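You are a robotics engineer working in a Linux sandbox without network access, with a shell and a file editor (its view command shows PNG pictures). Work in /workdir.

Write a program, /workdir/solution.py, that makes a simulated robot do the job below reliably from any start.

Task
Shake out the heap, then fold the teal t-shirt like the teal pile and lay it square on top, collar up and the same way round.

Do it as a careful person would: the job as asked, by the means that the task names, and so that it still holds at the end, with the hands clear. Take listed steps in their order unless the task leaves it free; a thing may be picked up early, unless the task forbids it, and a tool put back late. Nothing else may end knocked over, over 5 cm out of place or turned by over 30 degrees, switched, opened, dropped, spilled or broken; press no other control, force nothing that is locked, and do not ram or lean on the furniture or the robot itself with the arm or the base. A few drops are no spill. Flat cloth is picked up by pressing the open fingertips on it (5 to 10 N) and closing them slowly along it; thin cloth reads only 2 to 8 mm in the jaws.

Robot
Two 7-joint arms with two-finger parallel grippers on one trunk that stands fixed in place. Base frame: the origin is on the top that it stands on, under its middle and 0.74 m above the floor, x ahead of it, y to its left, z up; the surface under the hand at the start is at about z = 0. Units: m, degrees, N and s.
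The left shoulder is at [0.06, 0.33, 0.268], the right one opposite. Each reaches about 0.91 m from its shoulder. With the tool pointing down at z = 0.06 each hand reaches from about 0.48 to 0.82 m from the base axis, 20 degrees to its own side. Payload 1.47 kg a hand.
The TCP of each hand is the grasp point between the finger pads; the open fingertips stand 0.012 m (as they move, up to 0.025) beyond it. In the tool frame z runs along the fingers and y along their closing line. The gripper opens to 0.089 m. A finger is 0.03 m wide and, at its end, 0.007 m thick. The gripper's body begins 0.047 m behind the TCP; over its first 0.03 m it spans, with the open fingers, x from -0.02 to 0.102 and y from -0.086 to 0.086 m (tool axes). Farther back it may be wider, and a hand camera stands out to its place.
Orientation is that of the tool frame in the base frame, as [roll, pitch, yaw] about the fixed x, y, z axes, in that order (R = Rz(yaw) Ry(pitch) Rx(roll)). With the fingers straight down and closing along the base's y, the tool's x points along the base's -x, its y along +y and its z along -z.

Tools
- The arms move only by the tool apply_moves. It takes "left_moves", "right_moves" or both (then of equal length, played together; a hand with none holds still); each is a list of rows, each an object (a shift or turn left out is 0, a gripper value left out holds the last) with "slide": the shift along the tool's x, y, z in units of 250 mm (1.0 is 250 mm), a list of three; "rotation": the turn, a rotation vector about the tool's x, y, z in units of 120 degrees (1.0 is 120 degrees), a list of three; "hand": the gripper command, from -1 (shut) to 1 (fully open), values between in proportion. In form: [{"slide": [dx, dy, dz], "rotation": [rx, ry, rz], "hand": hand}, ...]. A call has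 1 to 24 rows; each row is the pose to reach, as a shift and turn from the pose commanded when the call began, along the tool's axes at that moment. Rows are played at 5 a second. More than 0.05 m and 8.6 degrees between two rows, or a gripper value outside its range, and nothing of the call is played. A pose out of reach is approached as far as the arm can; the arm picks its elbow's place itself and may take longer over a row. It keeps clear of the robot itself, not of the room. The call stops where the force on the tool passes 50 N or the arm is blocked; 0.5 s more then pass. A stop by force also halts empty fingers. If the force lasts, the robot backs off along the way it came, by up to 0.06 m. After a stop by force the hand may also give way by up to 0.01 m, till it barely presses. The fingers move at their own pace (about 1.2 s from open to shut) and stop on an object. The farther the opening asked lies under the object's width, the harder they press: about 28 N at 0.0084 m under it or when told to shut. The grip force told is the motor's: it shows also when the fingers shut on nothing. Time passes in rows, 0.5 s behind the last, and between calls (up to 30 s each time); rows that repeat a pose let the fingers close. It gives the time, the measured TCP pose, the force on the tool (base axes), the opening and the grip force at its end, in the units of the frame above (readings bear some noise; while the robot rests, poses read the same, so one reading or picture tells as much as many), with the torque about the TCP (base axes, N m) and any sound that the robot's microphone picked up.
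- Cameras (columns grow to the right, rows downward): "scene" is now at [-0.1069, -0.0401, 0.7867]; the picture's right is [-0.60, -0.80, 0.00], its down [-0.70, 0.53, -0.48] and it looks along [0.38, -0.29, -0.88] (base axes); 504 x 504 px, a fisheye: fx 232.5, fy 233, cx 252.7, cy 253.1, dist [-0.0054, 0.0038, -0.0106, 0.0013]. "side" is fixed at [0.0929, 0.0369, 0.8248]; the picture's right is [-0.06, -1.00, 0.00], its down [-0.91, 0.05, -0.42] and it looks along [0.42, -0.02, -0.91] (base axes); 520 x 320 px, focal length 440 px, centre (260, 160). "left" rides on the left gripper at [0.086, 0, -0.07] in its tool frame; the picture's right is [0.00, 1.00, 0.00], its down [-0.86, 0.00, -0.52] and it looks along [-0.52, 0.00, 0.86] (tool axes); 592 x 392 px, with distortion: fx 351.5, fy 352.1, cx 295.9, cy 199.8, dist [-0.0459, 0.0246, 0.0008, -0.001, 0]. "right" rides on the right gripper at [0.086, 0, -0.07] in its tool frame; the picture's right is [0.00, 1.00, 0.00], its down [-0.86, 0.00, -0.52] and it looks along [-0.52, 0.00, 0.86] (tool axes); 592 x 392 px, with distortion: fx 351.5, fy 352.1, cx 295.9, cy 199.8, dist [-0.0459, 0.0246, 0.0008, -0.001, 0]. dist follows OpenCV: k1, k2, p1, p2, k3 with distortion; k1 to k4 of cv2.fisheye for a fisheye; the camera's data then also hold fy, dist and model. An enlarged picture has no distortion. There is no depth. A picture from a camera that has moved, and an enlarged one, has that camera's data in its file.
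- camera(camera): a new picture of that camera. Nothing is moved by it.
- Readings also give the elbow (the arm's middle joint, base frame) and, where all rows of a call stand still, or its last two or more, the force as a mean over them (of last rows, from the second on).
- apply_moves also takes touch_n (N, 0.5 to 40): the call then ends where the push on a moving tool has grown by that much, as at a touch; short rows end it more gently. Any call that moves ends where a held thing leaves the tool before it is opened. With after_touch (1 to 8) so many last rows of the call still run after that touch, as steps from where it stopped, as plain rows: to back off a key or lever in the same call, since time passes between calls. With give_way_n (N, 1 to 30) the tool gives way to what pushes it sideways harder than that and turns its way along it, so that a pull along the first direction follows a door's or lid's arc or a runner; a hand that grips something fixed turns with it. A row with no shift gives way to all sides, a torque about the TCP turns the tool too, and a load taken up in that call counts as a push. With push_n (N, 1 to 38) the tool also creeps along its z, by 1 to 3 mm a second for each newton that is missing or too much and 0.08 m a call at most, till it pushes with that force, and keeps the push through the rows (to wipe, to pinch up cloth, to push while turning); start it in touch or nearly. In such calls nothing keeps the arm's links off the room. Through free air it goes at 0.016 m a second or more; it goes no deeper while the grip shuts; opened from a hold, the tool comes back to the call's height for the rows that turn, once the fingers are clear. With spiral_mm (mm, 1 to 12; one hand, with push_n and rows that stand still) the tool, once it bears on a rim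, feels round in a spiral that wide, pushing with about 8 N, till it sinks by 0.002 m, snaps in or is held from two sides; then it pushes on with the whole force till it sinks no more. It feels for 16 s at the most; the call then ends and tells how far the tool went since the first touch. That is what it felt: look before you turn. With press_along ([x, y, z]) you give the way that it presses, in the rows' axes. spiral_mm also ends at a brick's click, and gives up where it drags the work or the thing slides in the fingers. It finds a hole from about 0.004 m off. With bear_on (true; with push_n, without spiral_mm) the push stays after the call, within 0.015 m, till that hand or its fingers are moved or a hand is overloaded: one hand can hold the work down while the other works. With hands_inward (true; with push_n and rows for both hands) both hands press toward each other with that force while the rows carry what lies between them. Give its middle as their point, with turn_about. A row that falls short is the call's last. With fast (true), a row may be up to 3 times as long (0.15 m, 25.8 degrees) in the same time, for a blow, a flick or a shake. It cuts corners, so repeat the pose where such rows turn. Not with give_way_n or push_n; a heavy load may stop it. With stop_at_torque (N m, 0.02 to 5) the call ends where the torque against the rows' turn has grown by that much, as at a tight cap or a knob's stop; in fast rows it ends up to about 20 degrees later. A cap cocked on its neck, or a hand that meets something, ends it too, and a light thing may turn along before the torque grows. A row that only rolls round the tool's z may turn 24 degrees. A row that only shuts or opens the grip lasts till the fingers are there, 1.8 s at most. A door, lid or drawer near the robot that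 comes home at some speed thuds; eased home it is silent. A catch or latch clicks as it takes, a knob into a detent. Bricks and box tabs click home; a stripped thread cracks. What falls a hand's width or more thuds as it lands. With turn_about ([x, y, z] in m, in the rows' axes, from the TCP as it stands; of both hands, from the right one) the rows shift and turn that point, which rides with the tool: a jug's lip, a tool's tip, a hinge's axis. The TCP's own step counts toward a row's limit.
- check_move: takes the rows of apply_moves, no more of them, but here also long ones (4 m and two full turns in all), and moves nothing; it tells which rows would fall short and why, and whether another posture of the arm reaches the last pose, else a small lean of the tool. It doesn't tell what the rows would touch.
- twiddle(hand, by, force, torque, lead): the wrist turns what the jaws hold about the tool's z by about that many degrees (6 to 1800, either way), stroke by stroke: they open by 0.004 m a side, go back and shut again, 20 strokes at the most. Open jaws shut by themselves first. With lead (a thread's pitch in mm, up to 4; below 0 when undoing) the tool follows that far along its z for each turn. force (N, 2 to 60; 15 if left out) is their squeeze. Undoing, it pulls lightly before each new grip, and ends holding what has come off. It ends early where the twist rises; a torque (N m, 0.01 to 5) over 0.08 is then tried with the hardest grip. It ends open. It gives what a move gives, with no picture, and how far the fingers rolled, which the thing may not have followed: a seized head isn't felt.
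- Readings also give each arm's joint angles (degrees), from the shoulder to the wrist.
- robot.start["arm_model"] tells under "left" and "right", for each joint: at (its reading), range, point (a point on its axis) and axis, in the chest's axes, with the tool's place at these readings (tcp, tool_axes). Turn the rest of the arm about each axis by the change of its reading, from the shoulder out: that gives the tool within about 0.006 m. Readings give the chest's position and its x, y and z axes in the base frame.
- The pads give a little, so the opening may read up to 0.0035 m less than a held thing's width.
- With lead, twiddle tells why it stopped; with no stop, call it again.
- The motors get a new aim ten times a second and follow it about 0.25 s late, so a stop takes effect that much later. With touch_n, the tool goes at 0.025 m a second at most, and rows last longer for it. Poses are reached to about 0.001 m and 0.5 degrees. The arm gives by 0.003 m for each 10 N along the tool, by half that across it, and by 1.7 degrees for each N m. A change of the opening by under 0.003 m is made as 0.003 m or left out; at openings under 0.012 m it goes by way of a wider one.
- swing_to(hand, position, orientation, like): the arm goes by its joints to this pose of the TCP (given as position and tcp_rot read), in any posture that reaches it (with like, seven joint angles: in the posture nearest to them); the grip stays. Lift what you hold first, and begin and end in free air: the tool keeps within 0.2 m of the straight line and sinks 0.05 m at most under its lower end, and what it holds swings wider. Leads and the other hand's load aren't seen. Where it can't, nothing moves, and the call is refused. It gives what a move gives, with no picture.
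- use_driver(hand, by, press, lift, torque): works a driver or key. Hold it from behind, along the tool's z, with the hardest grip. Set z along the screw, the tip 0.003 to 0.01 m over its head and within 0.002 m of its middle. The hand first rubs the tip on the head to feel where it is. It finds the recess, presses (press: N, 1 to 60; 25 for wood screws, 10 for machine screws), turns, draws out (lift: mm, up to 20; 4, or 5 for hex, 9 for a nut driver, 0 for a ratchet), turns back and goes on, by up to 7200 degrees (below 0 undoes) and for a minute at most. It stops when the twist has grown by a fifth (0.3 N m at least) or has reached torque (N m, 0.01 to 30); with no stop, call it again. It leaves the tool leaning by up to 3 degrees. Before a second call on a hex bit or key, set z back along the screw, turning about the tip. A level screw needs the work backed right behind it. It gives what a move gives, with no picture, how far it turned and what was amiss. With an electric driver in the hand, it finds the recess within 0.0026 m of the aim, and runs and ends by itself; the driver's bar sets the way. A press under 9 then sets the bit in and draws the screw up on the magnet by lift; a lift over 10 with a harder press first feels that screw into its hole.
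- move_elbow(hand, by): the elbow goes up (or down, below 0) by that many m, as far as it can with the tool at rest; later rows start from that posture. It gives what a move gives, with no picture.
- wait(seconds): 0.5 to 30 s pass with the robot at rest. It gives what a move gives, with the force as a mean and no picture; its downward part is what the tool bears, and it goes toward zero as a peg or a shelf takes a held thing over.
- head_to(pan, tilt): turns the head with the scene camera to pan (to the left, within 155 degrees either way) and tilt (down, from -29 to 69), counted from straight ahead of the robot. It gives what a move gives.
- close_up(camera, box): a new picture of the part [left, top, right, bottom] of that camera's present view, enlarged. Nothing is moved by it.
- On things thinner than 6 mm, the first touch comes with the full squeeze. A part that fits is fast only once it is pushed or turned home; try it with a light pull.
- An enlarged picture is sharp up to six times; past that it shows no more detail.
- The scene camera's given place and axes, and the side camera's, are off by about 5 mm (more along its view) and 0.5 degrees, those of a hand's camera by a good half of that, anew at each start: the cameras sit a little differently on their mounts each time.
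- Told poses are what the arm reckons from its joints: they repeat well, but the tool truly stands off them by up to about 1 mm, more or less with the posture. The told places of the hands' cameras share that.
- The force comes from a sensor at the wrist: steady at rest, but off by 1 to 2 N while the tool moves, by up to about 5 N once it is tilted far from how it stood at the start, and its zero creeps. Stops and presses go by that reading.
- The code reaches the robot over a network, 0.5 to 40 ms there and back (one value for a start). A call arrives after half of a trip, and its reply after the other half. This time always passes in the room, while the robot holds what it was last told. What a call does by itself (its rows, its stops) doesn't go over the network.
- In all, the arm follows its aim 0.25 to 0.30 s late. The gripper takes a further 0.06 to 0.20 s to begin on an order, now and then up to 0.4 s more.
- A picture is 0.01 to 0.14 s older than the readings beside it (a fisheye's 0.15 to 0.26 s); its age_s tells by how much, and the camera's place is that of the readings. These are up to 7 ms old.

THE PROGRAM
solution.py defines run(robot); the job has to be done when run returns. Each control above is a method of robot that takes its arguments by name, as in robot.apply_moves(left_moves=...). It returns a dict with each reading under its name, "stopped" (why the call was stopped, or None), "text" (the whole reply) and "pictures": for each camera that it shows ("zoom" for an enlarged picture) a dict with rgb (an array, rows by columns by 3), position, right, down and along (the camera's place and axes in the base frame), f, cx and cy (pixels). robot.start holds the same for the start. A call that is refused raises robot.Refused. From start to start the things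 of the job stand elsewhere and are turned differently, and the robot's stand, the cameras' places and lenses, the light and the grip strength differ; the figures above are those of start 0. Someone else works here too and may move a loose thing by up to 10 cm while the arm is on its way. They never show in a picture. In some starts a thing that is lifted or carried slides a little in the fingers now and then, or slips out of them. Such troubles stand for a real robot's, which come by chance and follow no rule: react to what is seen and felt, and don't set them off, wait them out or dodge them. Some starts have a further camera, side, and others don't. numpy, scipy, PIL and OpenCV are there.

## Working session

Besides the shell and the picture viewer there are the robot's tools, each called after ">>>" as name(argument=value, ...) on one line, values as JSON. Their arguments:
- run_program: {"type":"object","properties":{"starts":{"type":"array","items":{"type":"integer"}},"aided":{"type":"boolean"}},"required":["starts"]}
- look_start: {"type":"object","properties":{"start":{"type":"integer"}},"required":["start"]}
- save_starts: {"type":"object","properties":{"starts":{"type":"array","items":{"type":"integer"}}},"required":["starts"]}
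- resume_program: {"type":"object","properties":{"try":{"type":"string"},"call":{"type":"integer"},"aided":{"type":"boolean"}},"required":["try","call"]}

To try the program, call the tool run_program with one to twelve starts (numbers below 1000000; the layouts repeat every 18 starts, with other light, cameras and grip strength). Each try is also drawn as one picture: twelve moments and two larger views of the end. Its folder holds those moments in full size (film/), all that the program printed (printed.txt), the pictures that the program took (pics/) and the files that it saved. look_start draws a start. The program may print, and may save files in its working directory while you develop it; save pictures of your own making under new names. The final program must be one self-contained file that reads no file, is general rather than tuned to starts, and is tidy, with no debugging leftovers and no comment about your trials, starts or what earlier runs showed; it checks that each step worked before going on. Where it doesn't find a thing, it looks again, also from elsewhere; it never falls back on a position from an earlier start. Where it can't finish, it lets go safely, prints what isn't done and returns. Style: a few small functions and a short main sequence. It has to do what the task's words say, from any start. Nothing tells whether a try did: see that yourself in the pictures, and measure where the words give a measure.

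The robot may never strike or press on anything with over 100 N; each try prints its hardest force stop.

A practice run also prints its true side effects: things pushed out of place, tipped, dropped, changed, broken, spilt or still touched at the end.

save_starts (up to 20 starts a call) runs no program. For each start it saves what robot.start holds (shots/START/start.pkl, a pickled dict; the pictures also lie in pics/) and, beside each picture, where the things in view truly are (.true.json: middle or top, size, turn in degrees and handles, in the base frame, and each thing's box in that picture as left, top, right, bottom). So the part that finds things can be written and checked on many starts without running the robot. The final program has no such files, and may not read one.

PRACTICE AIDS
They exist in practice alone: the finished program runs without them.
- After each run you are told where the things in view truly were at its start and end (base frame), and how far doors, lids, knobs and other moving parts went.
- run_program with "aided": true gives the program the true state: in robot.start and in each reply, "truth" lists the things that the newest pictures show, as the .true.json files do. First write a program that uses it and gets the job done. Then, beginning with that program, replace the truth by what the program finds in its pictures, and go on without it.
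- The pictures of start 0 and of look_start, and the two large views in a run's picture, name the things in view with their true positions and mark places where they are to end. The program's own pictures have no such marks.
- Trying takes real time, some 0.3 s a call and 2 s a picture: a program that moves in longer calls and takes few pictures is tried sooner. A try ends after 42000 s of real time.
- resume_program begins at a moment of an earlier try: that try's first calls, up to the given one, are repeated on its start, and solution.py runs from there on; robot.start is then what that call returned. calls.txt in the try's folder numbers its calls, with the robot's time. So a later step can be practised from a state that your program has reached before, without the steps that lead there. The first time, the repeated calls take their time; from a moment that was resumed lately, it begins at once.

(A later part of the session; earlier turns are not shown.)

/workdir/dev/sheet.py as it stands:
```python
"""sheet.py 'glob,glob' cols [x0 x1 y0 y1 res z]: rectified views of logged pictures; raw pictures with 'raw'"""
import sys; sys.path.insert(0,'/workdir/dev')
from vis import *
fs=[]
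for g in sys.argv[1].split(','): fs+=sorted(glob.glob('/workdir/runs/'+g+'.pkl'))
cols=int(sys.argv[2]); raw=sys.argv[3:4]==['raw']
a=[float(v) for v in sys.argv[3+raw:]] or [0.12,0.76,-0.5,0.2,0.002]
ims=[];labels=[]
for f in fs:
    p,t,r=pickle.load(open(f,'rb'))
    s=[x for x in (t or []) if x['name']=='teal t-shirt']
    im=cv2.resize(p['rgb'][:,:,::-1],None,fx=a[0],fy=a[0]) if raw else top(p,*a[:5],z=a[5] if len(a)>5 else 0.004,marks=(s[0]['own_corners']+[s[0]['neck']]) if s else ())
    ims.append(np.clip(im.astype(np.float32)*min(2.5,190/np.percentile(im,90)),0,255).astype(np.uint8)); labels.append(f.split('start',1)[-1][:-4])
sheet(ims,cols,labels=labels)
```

View /workdir/tmp/v.png

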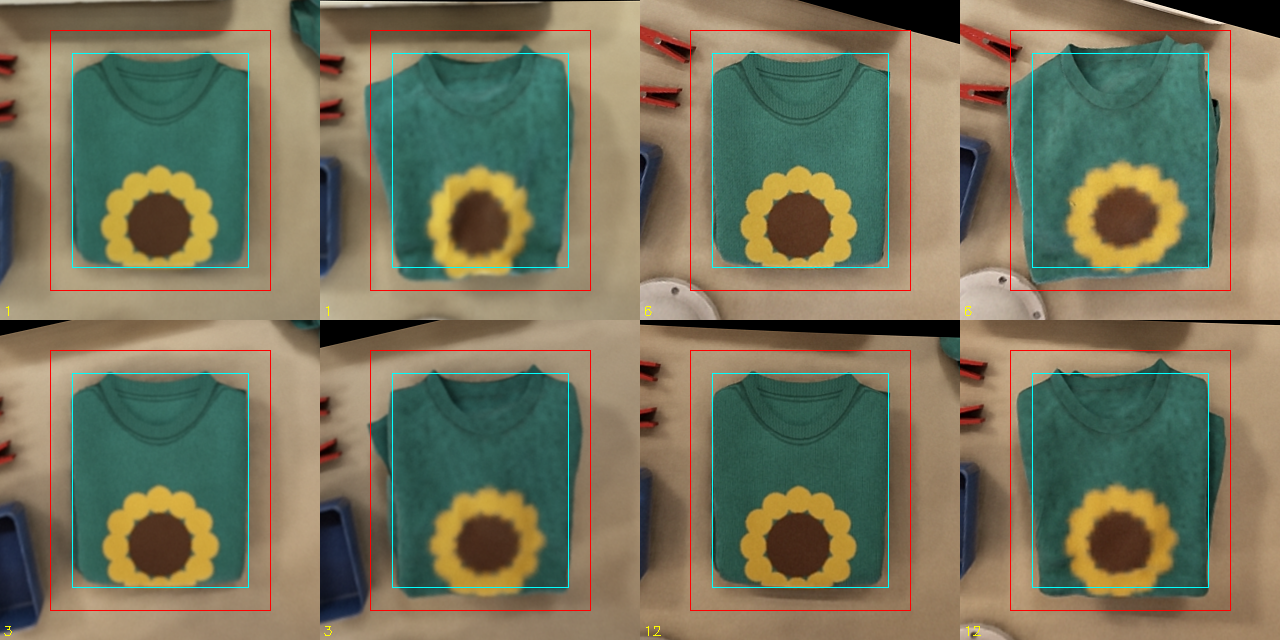

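```bash
cd /workdir && for s in 1 6 3 12; do echo "--- $s"; sed -n '/== stack$/,/== stack_faults/p' runs/014_start$s/log.txt | cut -c1-260; done; python dev/sheet.py '014_start1/*stack_[lrs]*,014_start6/*stack_[lrs]*,014_start3/*stack_[lrs]*,014_start12/*stack_[lrs]*' 3 raw 0.7
```

```text
--- 1
== stack
 #75 swing t=126.2 real=2078 | [0.36, 0.17, 0.27] w=0.0300 F=[0, 0, 0] [22, -27, 5, 136, 3, 71, 146] | [0.33, -0.539, 0.3] w=0.0297 F=[0, 0, 0] [-12, -29, -21, 130, -10, 77, -58] 
 #76 swing t=129.1 real=2087 | [0.36, 0.17, 0.27] w=0.0300 F=[0, 0, 0] [22, -27, 5, 136, 3, 71, 146] | [0.4, -0.4, 0.269] w=0.0297 F=[0, 0, 0] [-12, -25, 0, 134, 0, 71, 47] 
 #77 apply fast t=131.2 real=2094 | [0.382, 0.021, 0.17] w=0.0399 F=[0, 0, 0] [25, 0, 18, 127, 0, 54, 164] | [0.448, -0.088, 0.171] w=0.0396 F=[0, 0, 0] [2, 2, 30, 125, -1, 53, 93] 
   offset [-0.016, -0.002] agreement 0.96 spot [0.383, 0.021]
   offset [-0.011, -0.003] agreement 0.83 spot [0.446, -0.086]
 #80 apply fast t=132.3 real=2099 | [0.368, 0.019, 0.069] w=0.0399 F=[0, 0, 0] [27, 10, 18, 135, -6, 36, 170] | [0.435, -0.089, 0.07] w=0.0396 F=[0, 0, 0] [4, 12, 28, 133, -9, 37, 99] 
 #81 apply t=133.2 real=2108 | [0.366, 0.018, 0.039] w=0.0399 F=[0, 1, 0] [28, 14, 17, 136, -8, 31, 172] | [0.435, -0.089, 0.038] w=0.0396 F=[0, 0, 0] [6, 17, 26, 134, -13, 32, 102] 
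 #82 apply push_n t=136.6 real=2207 | [0.369, 0.017, 0.029] w=0.0053 F=[0, 0, 8] [28, 16, 17, 136, -8, 29, 172] | [0.437, -0.088, 0.028] w=0.0050 F=[-1, -1, 9] [7, 18, 25, 134, -15, 30, 103] 
 #83 apply t=139.8 real=2288 | [0.368, 0.017, 0.316] w=0.0050 F=[0, 0, 0] [26, -8, 18, 111, 3, 77, 162] | [0.431, -0.088, 0.315] w=0.0050 F=[0, 0, -1] [4, -8, 27, 110, 4, 77, 91] 
 #84 apply t=142.8 real=2361 | [0.451, 0.337, 0.296] w=0.0050 F=[0, 0, 0] [12, -18, -11, 123, -4, 74, 91] | [0.453, 0.213, 0.294] w=0.0050 F=[0, 0, 0] [41, 44, 28, 47, -20, 88, 154] 
 #86 apply t=146.4 real=2513 | [0.223, 0.338, 0.086] w=0.0050 F=[0, 0, 0] [8, -42, -13, 174, -10, 61, 93] | [0.223, 0.215, 0.086] w=0.0050 F=[0, 0, 0] [52, 30, 24, 103, -16, 50, 176] 
 #87 apply t=147.3 real=2545 | [0.222, 0.337, 0.124] w=0.0396 F=[0, 0, 0] [7, -58, -11, 175, -9, 71, 93] | [0.222, 0.213, 0.124] w=0.0396 F=[0, 0, 0] [55, 26, 21, 102, -11, 54, 172] 
 #88 apply fast t=148.9 real=2554 | [0.283, 0.337, 0.219] w=0.0396 F=[0, 1, 0] [10, -54, -9, 159, -8, 75, 94] | [0.282, 0.213, 0.219] w=0.0396 F=[0, 0, 0] [51, 24, 21, 88, -9, 70, 165] 
== stack_faults
--- 6
== stack
 #90 swing t=151.5 real=2533 | [0.36, 0.17, 0.27] w=0.0304 F=[0, 0, 0] [21, -27, 6, 136, 3, 71, 147] | [0.332, -0.541, 0.3] w=0.0300 F=[0, 0, 0] [-14, -28, -19, 130, -9, 77, -58] 
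 #91 swing t=154.3 real=2543 | [0.36, 0.17, 0.27] w=0.0304 F=[0, 0, 0] [21, -27, 6, 136, 3, 71, 147] | [0.4, -0.4, 0.27] w=0.0300 F=[0, 0, 0] [-12, -25, 0, 134, 0, 71, 47] 
 #92 apply fast t=155.7 real=2547 | [0.324, -0.024, 0.17] w=0.0392 F=[0, 0, 0] [28, -1, 25, 128, 1, 53, 173] | [0.388, -0.129, 0.17] w=0.0400 F=[0, 0, 0] [1, -14, 30, 140, 8, 52, 84] 
   offset [-0.011, -0.005] agreement 0.97 spot [0.325, -0.023]
   offset [-0.011, -0.003] agreement 0.94 spot [0.389, -0.13]
 #95 apply fast t=157.1 real=2554 | [0.316, -0.028, 0.069] w=0.0392 F=[0, 0, 0] [55, 10, -1, 135, 0, 36, 175] | [0.378, -0.133, 0.07] w=0.0400 F=[0, 0, 0] [0, -1, 32, 148, 2, 33, 89] 
 #96 apply t=158.1 real=2562 | [0.313, -0.029, 0.04] w=0.0396 F=[0, 0, 0] [56, 14, -1, 135, 0, 31, 176] | [0.378, -0.133, 0.039] w=0.0400 F=[0, 0, 0] [0, 5, 31, 149, -6, 27, 95] 
 #97 apply push_n t=164.5 real=2748 | [0.317, -0.029, 0.028] w=0.0052 F=[0, 0, 9] [56, 15, -1, 136, 0, 28, 176] | [0.38, -0.131, 0.029] w=0.0052 F=[0, 0, 9] [0, 7, 30, 149, -9, 25, 97] 
 #98 apply t=167.7 real=2831 | [0.314, -0.029, 0.316] w=0.0048 F=[0, 0, 0] [53, -7, 1, 110, 0, 78, 175] | [0.377, -0.134, 0.316] w=0.0052 F=[0, 0, 0] [1, -23, 25, 123, 10, 79, 82] 
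 #99 apply t=171.1 real=2917 | [0.405, 0.333, 0.295] w=0.0048 F=[0, 0, 0] [41, -32, -32, 130, -17, 78, 121] | [0.439, 0.212, 0.293] w=0.0052 F=[0, 0, 0] [40, 46, 35, 46, -25, 92, 139] 
 #101 apply t=174.2 real=3061 | [0.182, 0.273, 0.082] w=0.0048 F=[-2, 6, 4] [42, -45, -22, 176, -15, 67, 141] | [0.219, 0.148, 0.08] w=0.0052 F=[4, -6, -2] [29, 24, 44, 120, -23, 44, 164] 
 #102 apply t=175.2 real=3108 | [0.183, 0.271, 0.119] w=0.0396 F=[-3, 14, 0] [40, -58, -18, 175, -13, 77, 142] | [0.215, 0.151, 0.122] w=0.0400 F=[3, -14, 0] [28, 19, 47, 118, -18, 48, 160] 
 #103 apply fast t=176.0 real=3120 | [0.242, 0.284, 0.22] w=0.0396 F=[1, 11, -3] [40, -62, -19, 160, -16, 85, 138] | [0.271, 0.174, 0.223] w=0.0400 F=[-1, -12, 4] [27, 20, 47, 100, -16, 67, 153] 
== stack_faults
--- 3
== stack
 #74 swing t=113.1 real=1696 | [0.36, 0.17, 0.27] w=0.0300 F=[0, 0, 0] [22, -27, 5, 135, 2, 71, 146] | [0.33, -0.541, 0.3] w=0.0305 F=[0, 0, -1] [-14, -29, -19, 130, -9, 77, -59] 
 #75 swing t=116.0 real=1705 | [0.36, 0.17, 0.27] w=0.0300 F=[0, 0, 0] [22, -27, 5, 135, 2, 71, 146] | [0.4, -0.4, 0.27] w=0.0305 F=[0, -1, 0] [-13, -25, 1, 134, 0, 71, 47] 
 #76 apply fast t=117.5 real=1710 | [0.387, -0.084, 0.17] w=0.0400 F=[0, 0, 0] [39, 15, 14, 109, -4, 57, 175] | [0.45, -0.192, 0.17] w=0.0395 F=[0, 0, 0] [-3, -7, 22, 134, 3, 52, 76] 
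   offset [-0.018, 0.0] agreement 0.97 spot [0.387, -0.086]
   offset [-0.021, 0.006] agreement 0.90 spot [0.45, -0.193]
 #79 apply fast t=119.3 real=1717 | [0.37, -0.086, 0.068] w=0.0400 F=[0, 0, 0] [50, 22, 4, 117, -2, 41, 175] | [0.43, -0.186, 0.07] w=0.0395 F=[1, 0, 0] [-2, 3, 23, 144, -2, 34, 82] 
 #80 apply t=120.3 real=1727 | [0.37, -0.087, 0.04] w=0.0400 F=[0, 1, 0] [50, 25, 3, 117, -2, 38, 176] | [0.43, -0.187, 0.039] w=0.0395 F=[0, -1, 0] [-2, 8, 22, 144, -7, 28, 86] 
 #81 apply push_n t=123.3 real=1816 | [0.371, -0.087, 0.03] w=0.0059 F=[1, 1, 8] [50, 27, 3, 117, -2, 36, 176] | [0.43, -0.186, 0.029] w=0.0073 F=[0, -1, 6] [-1, 10, 22, 144, -8, 26, 86] 
 #82 apply t=126.5 real=1911 | [0.366, -0.082, 0.315] w=0.0053 F=[1, 0, 0] [54, 7, 0, 94, 0, 79, 174] | [0.432, -0.189, 0.316] w=0.0073 F=[0, 0, -1] [-2, -17, 20, 118, 6, 78, 75] 
 #83 apply t=129.8 real=2007 | [0.452, 0.213, 0.293] w=0.0048 F=[0, 0, 0] [41, -14, -22, 120, -5, 74, 98] | [0.425, 0.093, 0.294] w=0.0067 F=[0, 0, 0] [18, 20, 39, 85, -13, 79, 161] 
 #85 apply t=132.9 real=2110 | [0.228, 0.264, 0.084] w=0.0048 F=[2, 0, 1] [35, -41, -17, 174, -13, 57, 108] | [0.2, 0.144, 0.084] w=0.0067 F=[0, 0, 0] [78, 16, -4, 122, 2, 42, 175] 
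 #86 apply t=134.1 real=2144 | [0.228, 0.265, 0.123] w=0.0395 F=[0, 0, 0] [34, -56, -15, 175, -13, 66, 109] | [0.199, 0.144, 0.123] w=0.0400 F=[0, -1, -1] [78, 12, -4, 120, 1, 47, 176] 
 #87 apply fast t=134.9 real=2148 | [0.286, 0.251, 0.22] w=0.0395 F=[0, 0, 0] [36, -50, -14, 157, -11, 73, 107] | [0.258, 0.131, 0.22] w=0.0400 F=[1, 0, 0] [73, 7, -7, 110, 1, 63, 169] 
== stack_faults
--- 12
== stack
 #74 swing t=119.7 real=1661 | [0.36, 0.17, 0.27] w=0.0295 F=[0, 0, 0] [22, -27, 5, 136, 2, 71, 146] | [0.33, -0.54, 0.3] w=0.0300 F=[0, 0, 0] [-14, -29, -19, 130, -9, 77, -59] 
 #75 swing t=122.7 real=1671 | [0.36, 0.17, 0.27] w=0.0295 F=[0, 1, 0] [22, -27, 5, 136, 2, 71, 146] | [0.4, -0.4, 0.27] w=0.0300 F=[0, 0, 0] [-13, -25, 1, 134, 0, 71, 48] 
 #76 apply fast t=124.2 real=1675 | [0.393, -0.088, 0.171] w=0.0396 F=[0, 0, 0] [38, 16, 15, 108, -5, 57, 176] | [0.455, -0.193, 0.17] w=0.0400 F=[0, 0, 0] [-2, -6, 21, 133, 3, 52, 77] 
   offset [-0.016, 0.002] agreement 0.97 spot [0.392, -0.086]
   offset [-0.021, 0.003] agreement 0.87 spot [0.455, -0.193]
 #79 apply fast t=125.2 real=1680 | [0.376, -0.084, 0.07] w=0.0396 F=[0, 0, 0] [46, 22, 6, 116, -3, 42, 176] | [0.434, -0.19, 0.069] w=0.0400 F=[0, 0, 0] [-2, 3, 22, 143, -2, 34, 82] 
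 #80 apply t=127.0 real=1703 | [0.376, -0.085, 0.039] w=0.0396 F=[0, 0, 0] [47, 26, 6, 117, -4, 37, 176] | [0.434, -0.191, 0.04] w=0.0400 F=[0, 0, 0] [-2, 9, 21, 144, -6, 29, 84] 
 #81 apply push_n t=129.9 real=1790 | [0.378, -0.086, 0.029] w=0.0067 F=[1, 0, 6] [47, 27, 6, 116, -4, 37, 176] | [0.437, -0.19, 0.029] w=0.0072 F=[0, 1, 8] [-1, 11, 20, 144, -8, 26, 86] 
 #82 apply t=133.9 real=1904 | [0.372, -0.084, 0.317] w=0.0067 F=[0, 0, -1] [52, 8, 1, 92, 0, 80, 175] | [0.436, -0.191, 0.317] w=0.0067 F=[0, 0, 0] [-2, -16, 19, 118, 5, 78, 74] 
 #83 apply t=137.6 real=2001 | [0.44, 0.237, 0.297] w=0.0067 F=[0, 0, 0] [37, -18, -20, 123, -7, 74, 114] | [0.444, 0.113, 0.296] w=0.0065 F=[0, 0, 0] [23, 26, 35, 77, -14, 82, 143] 
 #85 apply t=140.5 real=2096 | [0.211, 0.227, 0.085] w=0.0065 F=[0, 1, 0] [40, -41, -8, 175, -6, 55, 132] | [0.216, 0.103, 0.086] w=0.0065 F=[0, 0, 0] [29, 14, 42, 129, -15, 41, 167] 
 #86 apply t=141.7 real=2133 | [0.212, 0.228, 0.125] w=0.0396 F=[0, 0, 0] [40, -56, -7, 175, -7, 65, 134] | [0.217, 0.104, 0.125] w=0.0396 F=[0, 0, 0] [26, 9, 45, 127, -8, 47, 162] 
 #87 apply fast t=143.2 real=2140 | [0.272, 0.229, 0.22] w=0.0396 F=[0, 0, 0] [38, -51, -11, 158, -9, 73, 128] | [0.277, 0.106, 0.219] w=0.0396 F=[0, 0, 0] [22, 5, 43, 114, -4, 62, 153] 
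== stack_faults
```

View /workdir/tmp/v.png

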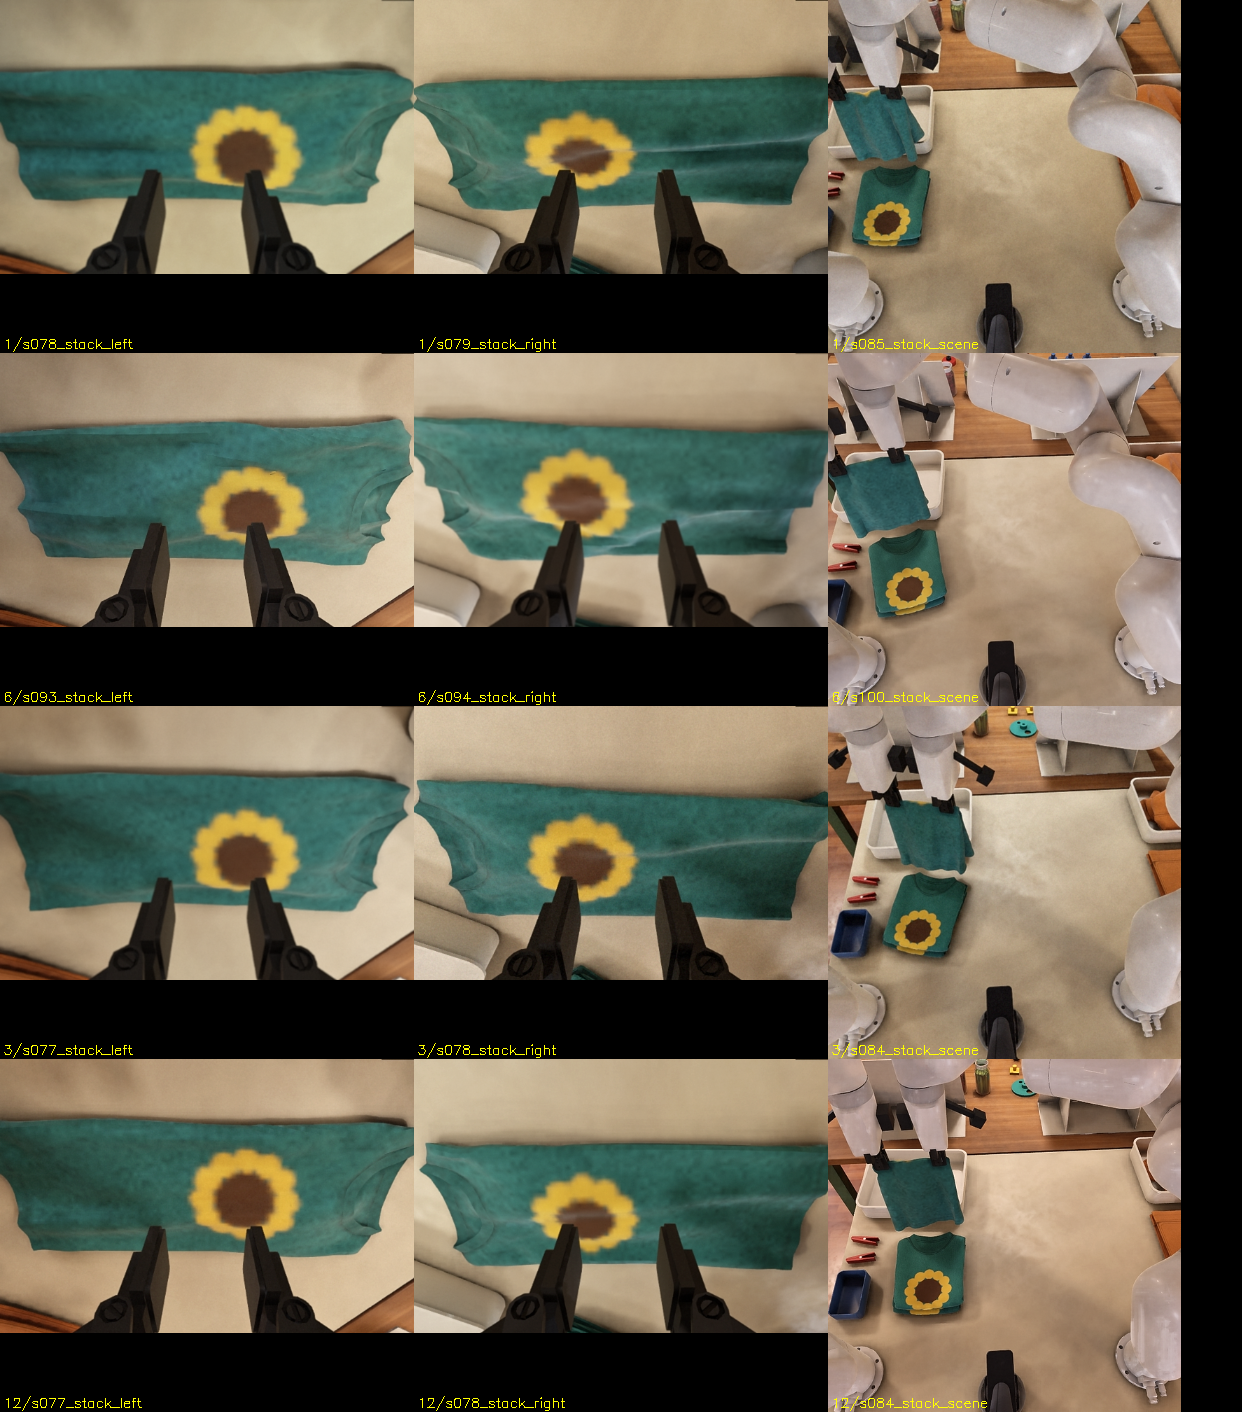

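```bash
cd /workdir && for s in 0 8; do echo "--- $s"; tail -32 runs/014_start$s/log.txt | cut -c1-330; done; cat dev/fake.py dev/smoke.py
```

```text
--- 0
    spots = pinch(job, shirt, spots, {h: yaw_at(h, spots[h], wrists[h]) for h in HANDS}, 0.035, 0.05, 0.012)
  File "solution.py", line 516, in pinch
    raise Trouble('the shirt has been moved')
<run_path>.Trouble: the shirt has been moved

During handling of the above exception, another exception occurred:

Traceback (most recent call last):
  File "solution.py", line 751, in run
    _run(STATE['robot'])
    ~~~~^^^^^^^^^^^^^^^^
  File "solution.py", line 674, in run
    let_go(arms)
    ~~~~~~^^^^^^
  File "solution.py", line 713, in g
    out = f(*a, **k)
  File "solution.py", line 661, in let_go
    arms.release(0.035)
    ~~~~~~~~~~~~^^^^^^^
  File "solution.py", line 211, in release
    self.move(**{h: [to(grip=opening), to(self.pose[h][:3] + [0, 0, 0.04])] for h in hands})
    ~~~~~~~~~^^^^^^^^^^^^^^^^^^^^^^^^^^^^^^^^^^^^^^^^^^^^^^^^^^^^^^^^^^^^^^^^^^^^^^^^^^^^^^^
  File "solution.py", line 174, in move
    self.play({h: [(np.array([np.interp(k, np.arange(len(total)), column) for column in poses[h].T]), grips[h][int(np.ceil(k - 1e-6))])
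    ~~~~~~~~~^^^^^^^^^^^^^^^^^^^^^^^^^^^^^^^^^^^^^^^^^^^^^^^^^^^^^^^^^^^^^^^^^^^^^^^^^^^^^^^^^^^^^^^^^^^^^^^^^^^^^^^^^^^^^^^^^^^^^^^^^^
  File "solution.py", line 123, in play
    raise Trouble(self.reply['stopped'] or short[0])
<run_path>.Trouble: left hand out of reach, approached as far as the arm can: row 1 (row 1: the arm is stretched; short by 0.009 m and 3.0 degrees)

END neck [0.303, -0.295, 0.002] corners [[0.523, -0.407, 0.007], [0.435, -0.116, 0.01], [0.144, -0.199, 0.003], [0.142, -0.445, 0.009]] own [[0.43, -0.121, 0.002], [0.144, -0.199, 0.003], [0.154, -0.43, 0.001], [0.509, -0.394, 0.001]] 0.044
--- 8
  File "solution.py", line 751, in run
    _run(STATE['robot'])
    ~~~~^^^^^^^^^^^^^^^^
  File "solution.py", line 674, in run
    let_go(arms)
    ~~~~~~^^^^^^
  File "solution.py", line 713, in g
    out = f(*a, **k)
  File "solution.py", line 661, in let_go
    arms.release(0.035)
    ~~~~~~~~~~~~^^^^^^^
  File "solution.py", line 211, in release
    self.move(**{h: [to(grip=opening), to(self.pose[h][:3] + [0, 0, 0.04])] for h in hands})
    ~~~~~~~~~^^^^^^^^^^^^^^^^^^^^^^^^^^^^^^^^^^^^^^^^^^^^^^^^^^^^^^^^^^^^^^^^^^^^^^^^^^^^^^^
  File "solution.py", line 174, in move
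    self.play({h: [(np.array([np.interp(k, np.arange(len(total)), column) for column in poses[h].T]), grips[h][int(np.ceil(k - 1e-6))])
    ~~~~~~~~~^^^^^^^^^^^^^^^^^^^^^^^^^^^^^^^^^^^^^^^^^^^^^^^^^^^^^^^^^^^^^^^^^^^^^^^^^^^^^^^^^^^^^^^^^^^^^^^^^^^^^^^^^^^^^^^^^^^^^^^^^^
                   for k in places] for h in ways}, **({'fast': True} if fast else {}))
                   ^^^^^^^^^^^^^^^^^^^^^^^^^^^^^^^^^^^^^^^^^^^^^^^^^^^^^^^^^^^^^^^^^^^^
  File "solution.py", line 115, in play
    self.reply = self.robot.apply_moves(**{h + '_moves': self.rows(h, s[:count]) for h, s in steps.items()}, **options)
                 ~~~~~~~~~~~~~~~~~~~~~~^^^^^^^^^^^^^^^^^^^^^^^^^^^^^^^^^^^^^^^^^^^^^^^^^^^^^^^^^^^^^^^^^^^^^^^^^^^^^^^^
  File "solution.py", line 693, in call
    r = getattr(self.r, name)(**kw)
           ~~~~~~~~~~~~^^
Refused: row 1 steps farther than a row can; nothing moved

END neck [0.056, -0.421, 0.002] corners [[-0.135, -0.428, 0.002], [0.191, -0.624, 0.007], [0.262, -0.356, 0.012], [-0.022, -0.251, 0.012]] own [[0.258, -0.357, 0.003], [-0.021, -0.255, 0.002], [-0.126, -0.425, 0.011], [0.131, -0.618, 0.021]] 0.052
"""Kinematics-free stand-in for the robot: checks row limits and reach, and catches plain bugs."""
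import pickle, numpy as np, copy
from scipy.spatial.transform import Rotation as Rot
class Refused(Exception): pass
class Fake:
    Refused = Refused
    def __init__(self, sid, pics=None):
        self.start = pickle.load(open(f'/workdir/shots/{sid}/start.pkl', 'rb'))
        import json
        self.start['truth'] = json.load(open(f'/workdir/shots/{sid}/pics/000_scene.true.json'))['things']
        self.r = {k: v for k, v in self.start.items() if k not in ('pictures', 'arm_model')}
        self.pics = pics or (lambda self, cam, box: (self.start['pictures']['scene'], self.start['truth']))
        self.calls = 0
    def reply(self, **kw):
        self.calls += 1
        return dict(copy.deepcopy(self.r), **kw)
    def head_to(self, pan, tilt):
        self.r['time'] += 1.5
        return self.reply(pictures={})
    def swing_to(self, hand, position, orientation, like=None):
        self.r[hand + '_position'] = list(position); self.r[hand + '_tcp_rot'] = list(orientation); self.r['time'] += 2
        return self.reply(pictures={})
    def wait(self, seconds):
        self.r['time'] += seconds
        return self.reply(pictures={})
    def close_up(self, camera, box):
        p, t = self.pics(self, camera, box)
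        return self.reply(pictures={'zoom': p}, truth=t)
    def camera(self, camera):
        p, t = self.pics(self, camera, None)
        return self.reply(pictures={camera: p}, truth=t)
    def apply_moves(self, left_moves=None, right_moves=None, fast=False, **kw):
        assert not (left_moves and right_moves) or len(left_moves) == len(right_moves)
        for h, rows in (('left', left_moves), ('right', right_moves)):
            if not rows: continue
            assert 1 <= len(rows) <= 24
            p0 = np.array(self.r[h + '_position']); r0 = Rot.from_euler('xyz', self.r[h + '_tcp_rot'], degrees=True)
            lp, lr = p0, r0
            for i, row in enumerate(rows):
                p = p0 + r0.apply(np.array(row['slide']) * 0.25); r = r0 * Rot.from_rotvec(np.array(row['rotation']) * 120, degrees=True)
                d, a = np.linalg.norm(p - lp), np.degrees((lr.inv() * r).magnitude())
                if d > 0.05 * (3 if fast else 1) or a > 8.6 * (3 if fast else 1): raise Refused(f'{h} row {i}: {d:.3f} {a:.1f}')
                if 'hand' in row: self.r[h + '_gripper_width'] = max(0.005, (row['hand'] + 1) * 0.0445); self.r['time'] += 0.3 * (d < 1e-3)
                lp, lr = p, r
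            if 'push_n' in kw or 'touch_n' in kw: lp = np.array([lp[0], lp[1], max(0.028, lp[2] - 0.02)])
            self.r[h + '_position'] = lp.tolist(); self.r[h + '_tcp_rot'] = lr.as_euler('xyz', degrees=True).tolist()
        self.r['time'] += 0.55 + 0.2 * len(left_moves or right_moves)
        return self.reply(pictures={})
import sys,os,pickle,glob; sys.path[:0]=['/workdir/dev','/workdir']
os.makedirs('/workdir/tmp/smoke',exist_ok=True); os.chdir('/workdir/tmp/smoke')
for f in glob.glob('*'): os.remove(f)
import fake, solution as S, numpy as np
L=lambda f:pickle.load(open(glob.glob('/workdir/runs/'+f+'.pkl')[0],'rb'))[:2]
for hang in ('008_start3/s01_hang1','008_start0/s01_hang1'):
    looks=['013_start3/a_head','012_start3/s02_laid1','012_start3/s06_laid2','012_start12/s11_tucked','012_start12/s16_tucked']
    lefts=['013_start3/a_left','013_start3/b_pile1','013_start3/b_pile2','013_start3/c_heap']
    def pics(self,cam,box):
        tag=S.STATE['robot'].tag
        if cam=='scene': return L(looks.pop(0) if tag=='look' else hang if tag=='shake_out' else '013_start3/a_head')
        if cam=='left' and lefts: return L(lefts.pop(0))
        return L('013_start3/a_right' if tag=='start' else '013_start3/b_pile2')
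    S.offset=lambda *a:(np.zeros(2),1)
    f=fake.Fake(3,pics); S.STATE.clear()
    for h in S.HANDS: f.r[h+'_gripper_width']=0.0888
    S.run(f); print(f.r['time'],f.calls)
```

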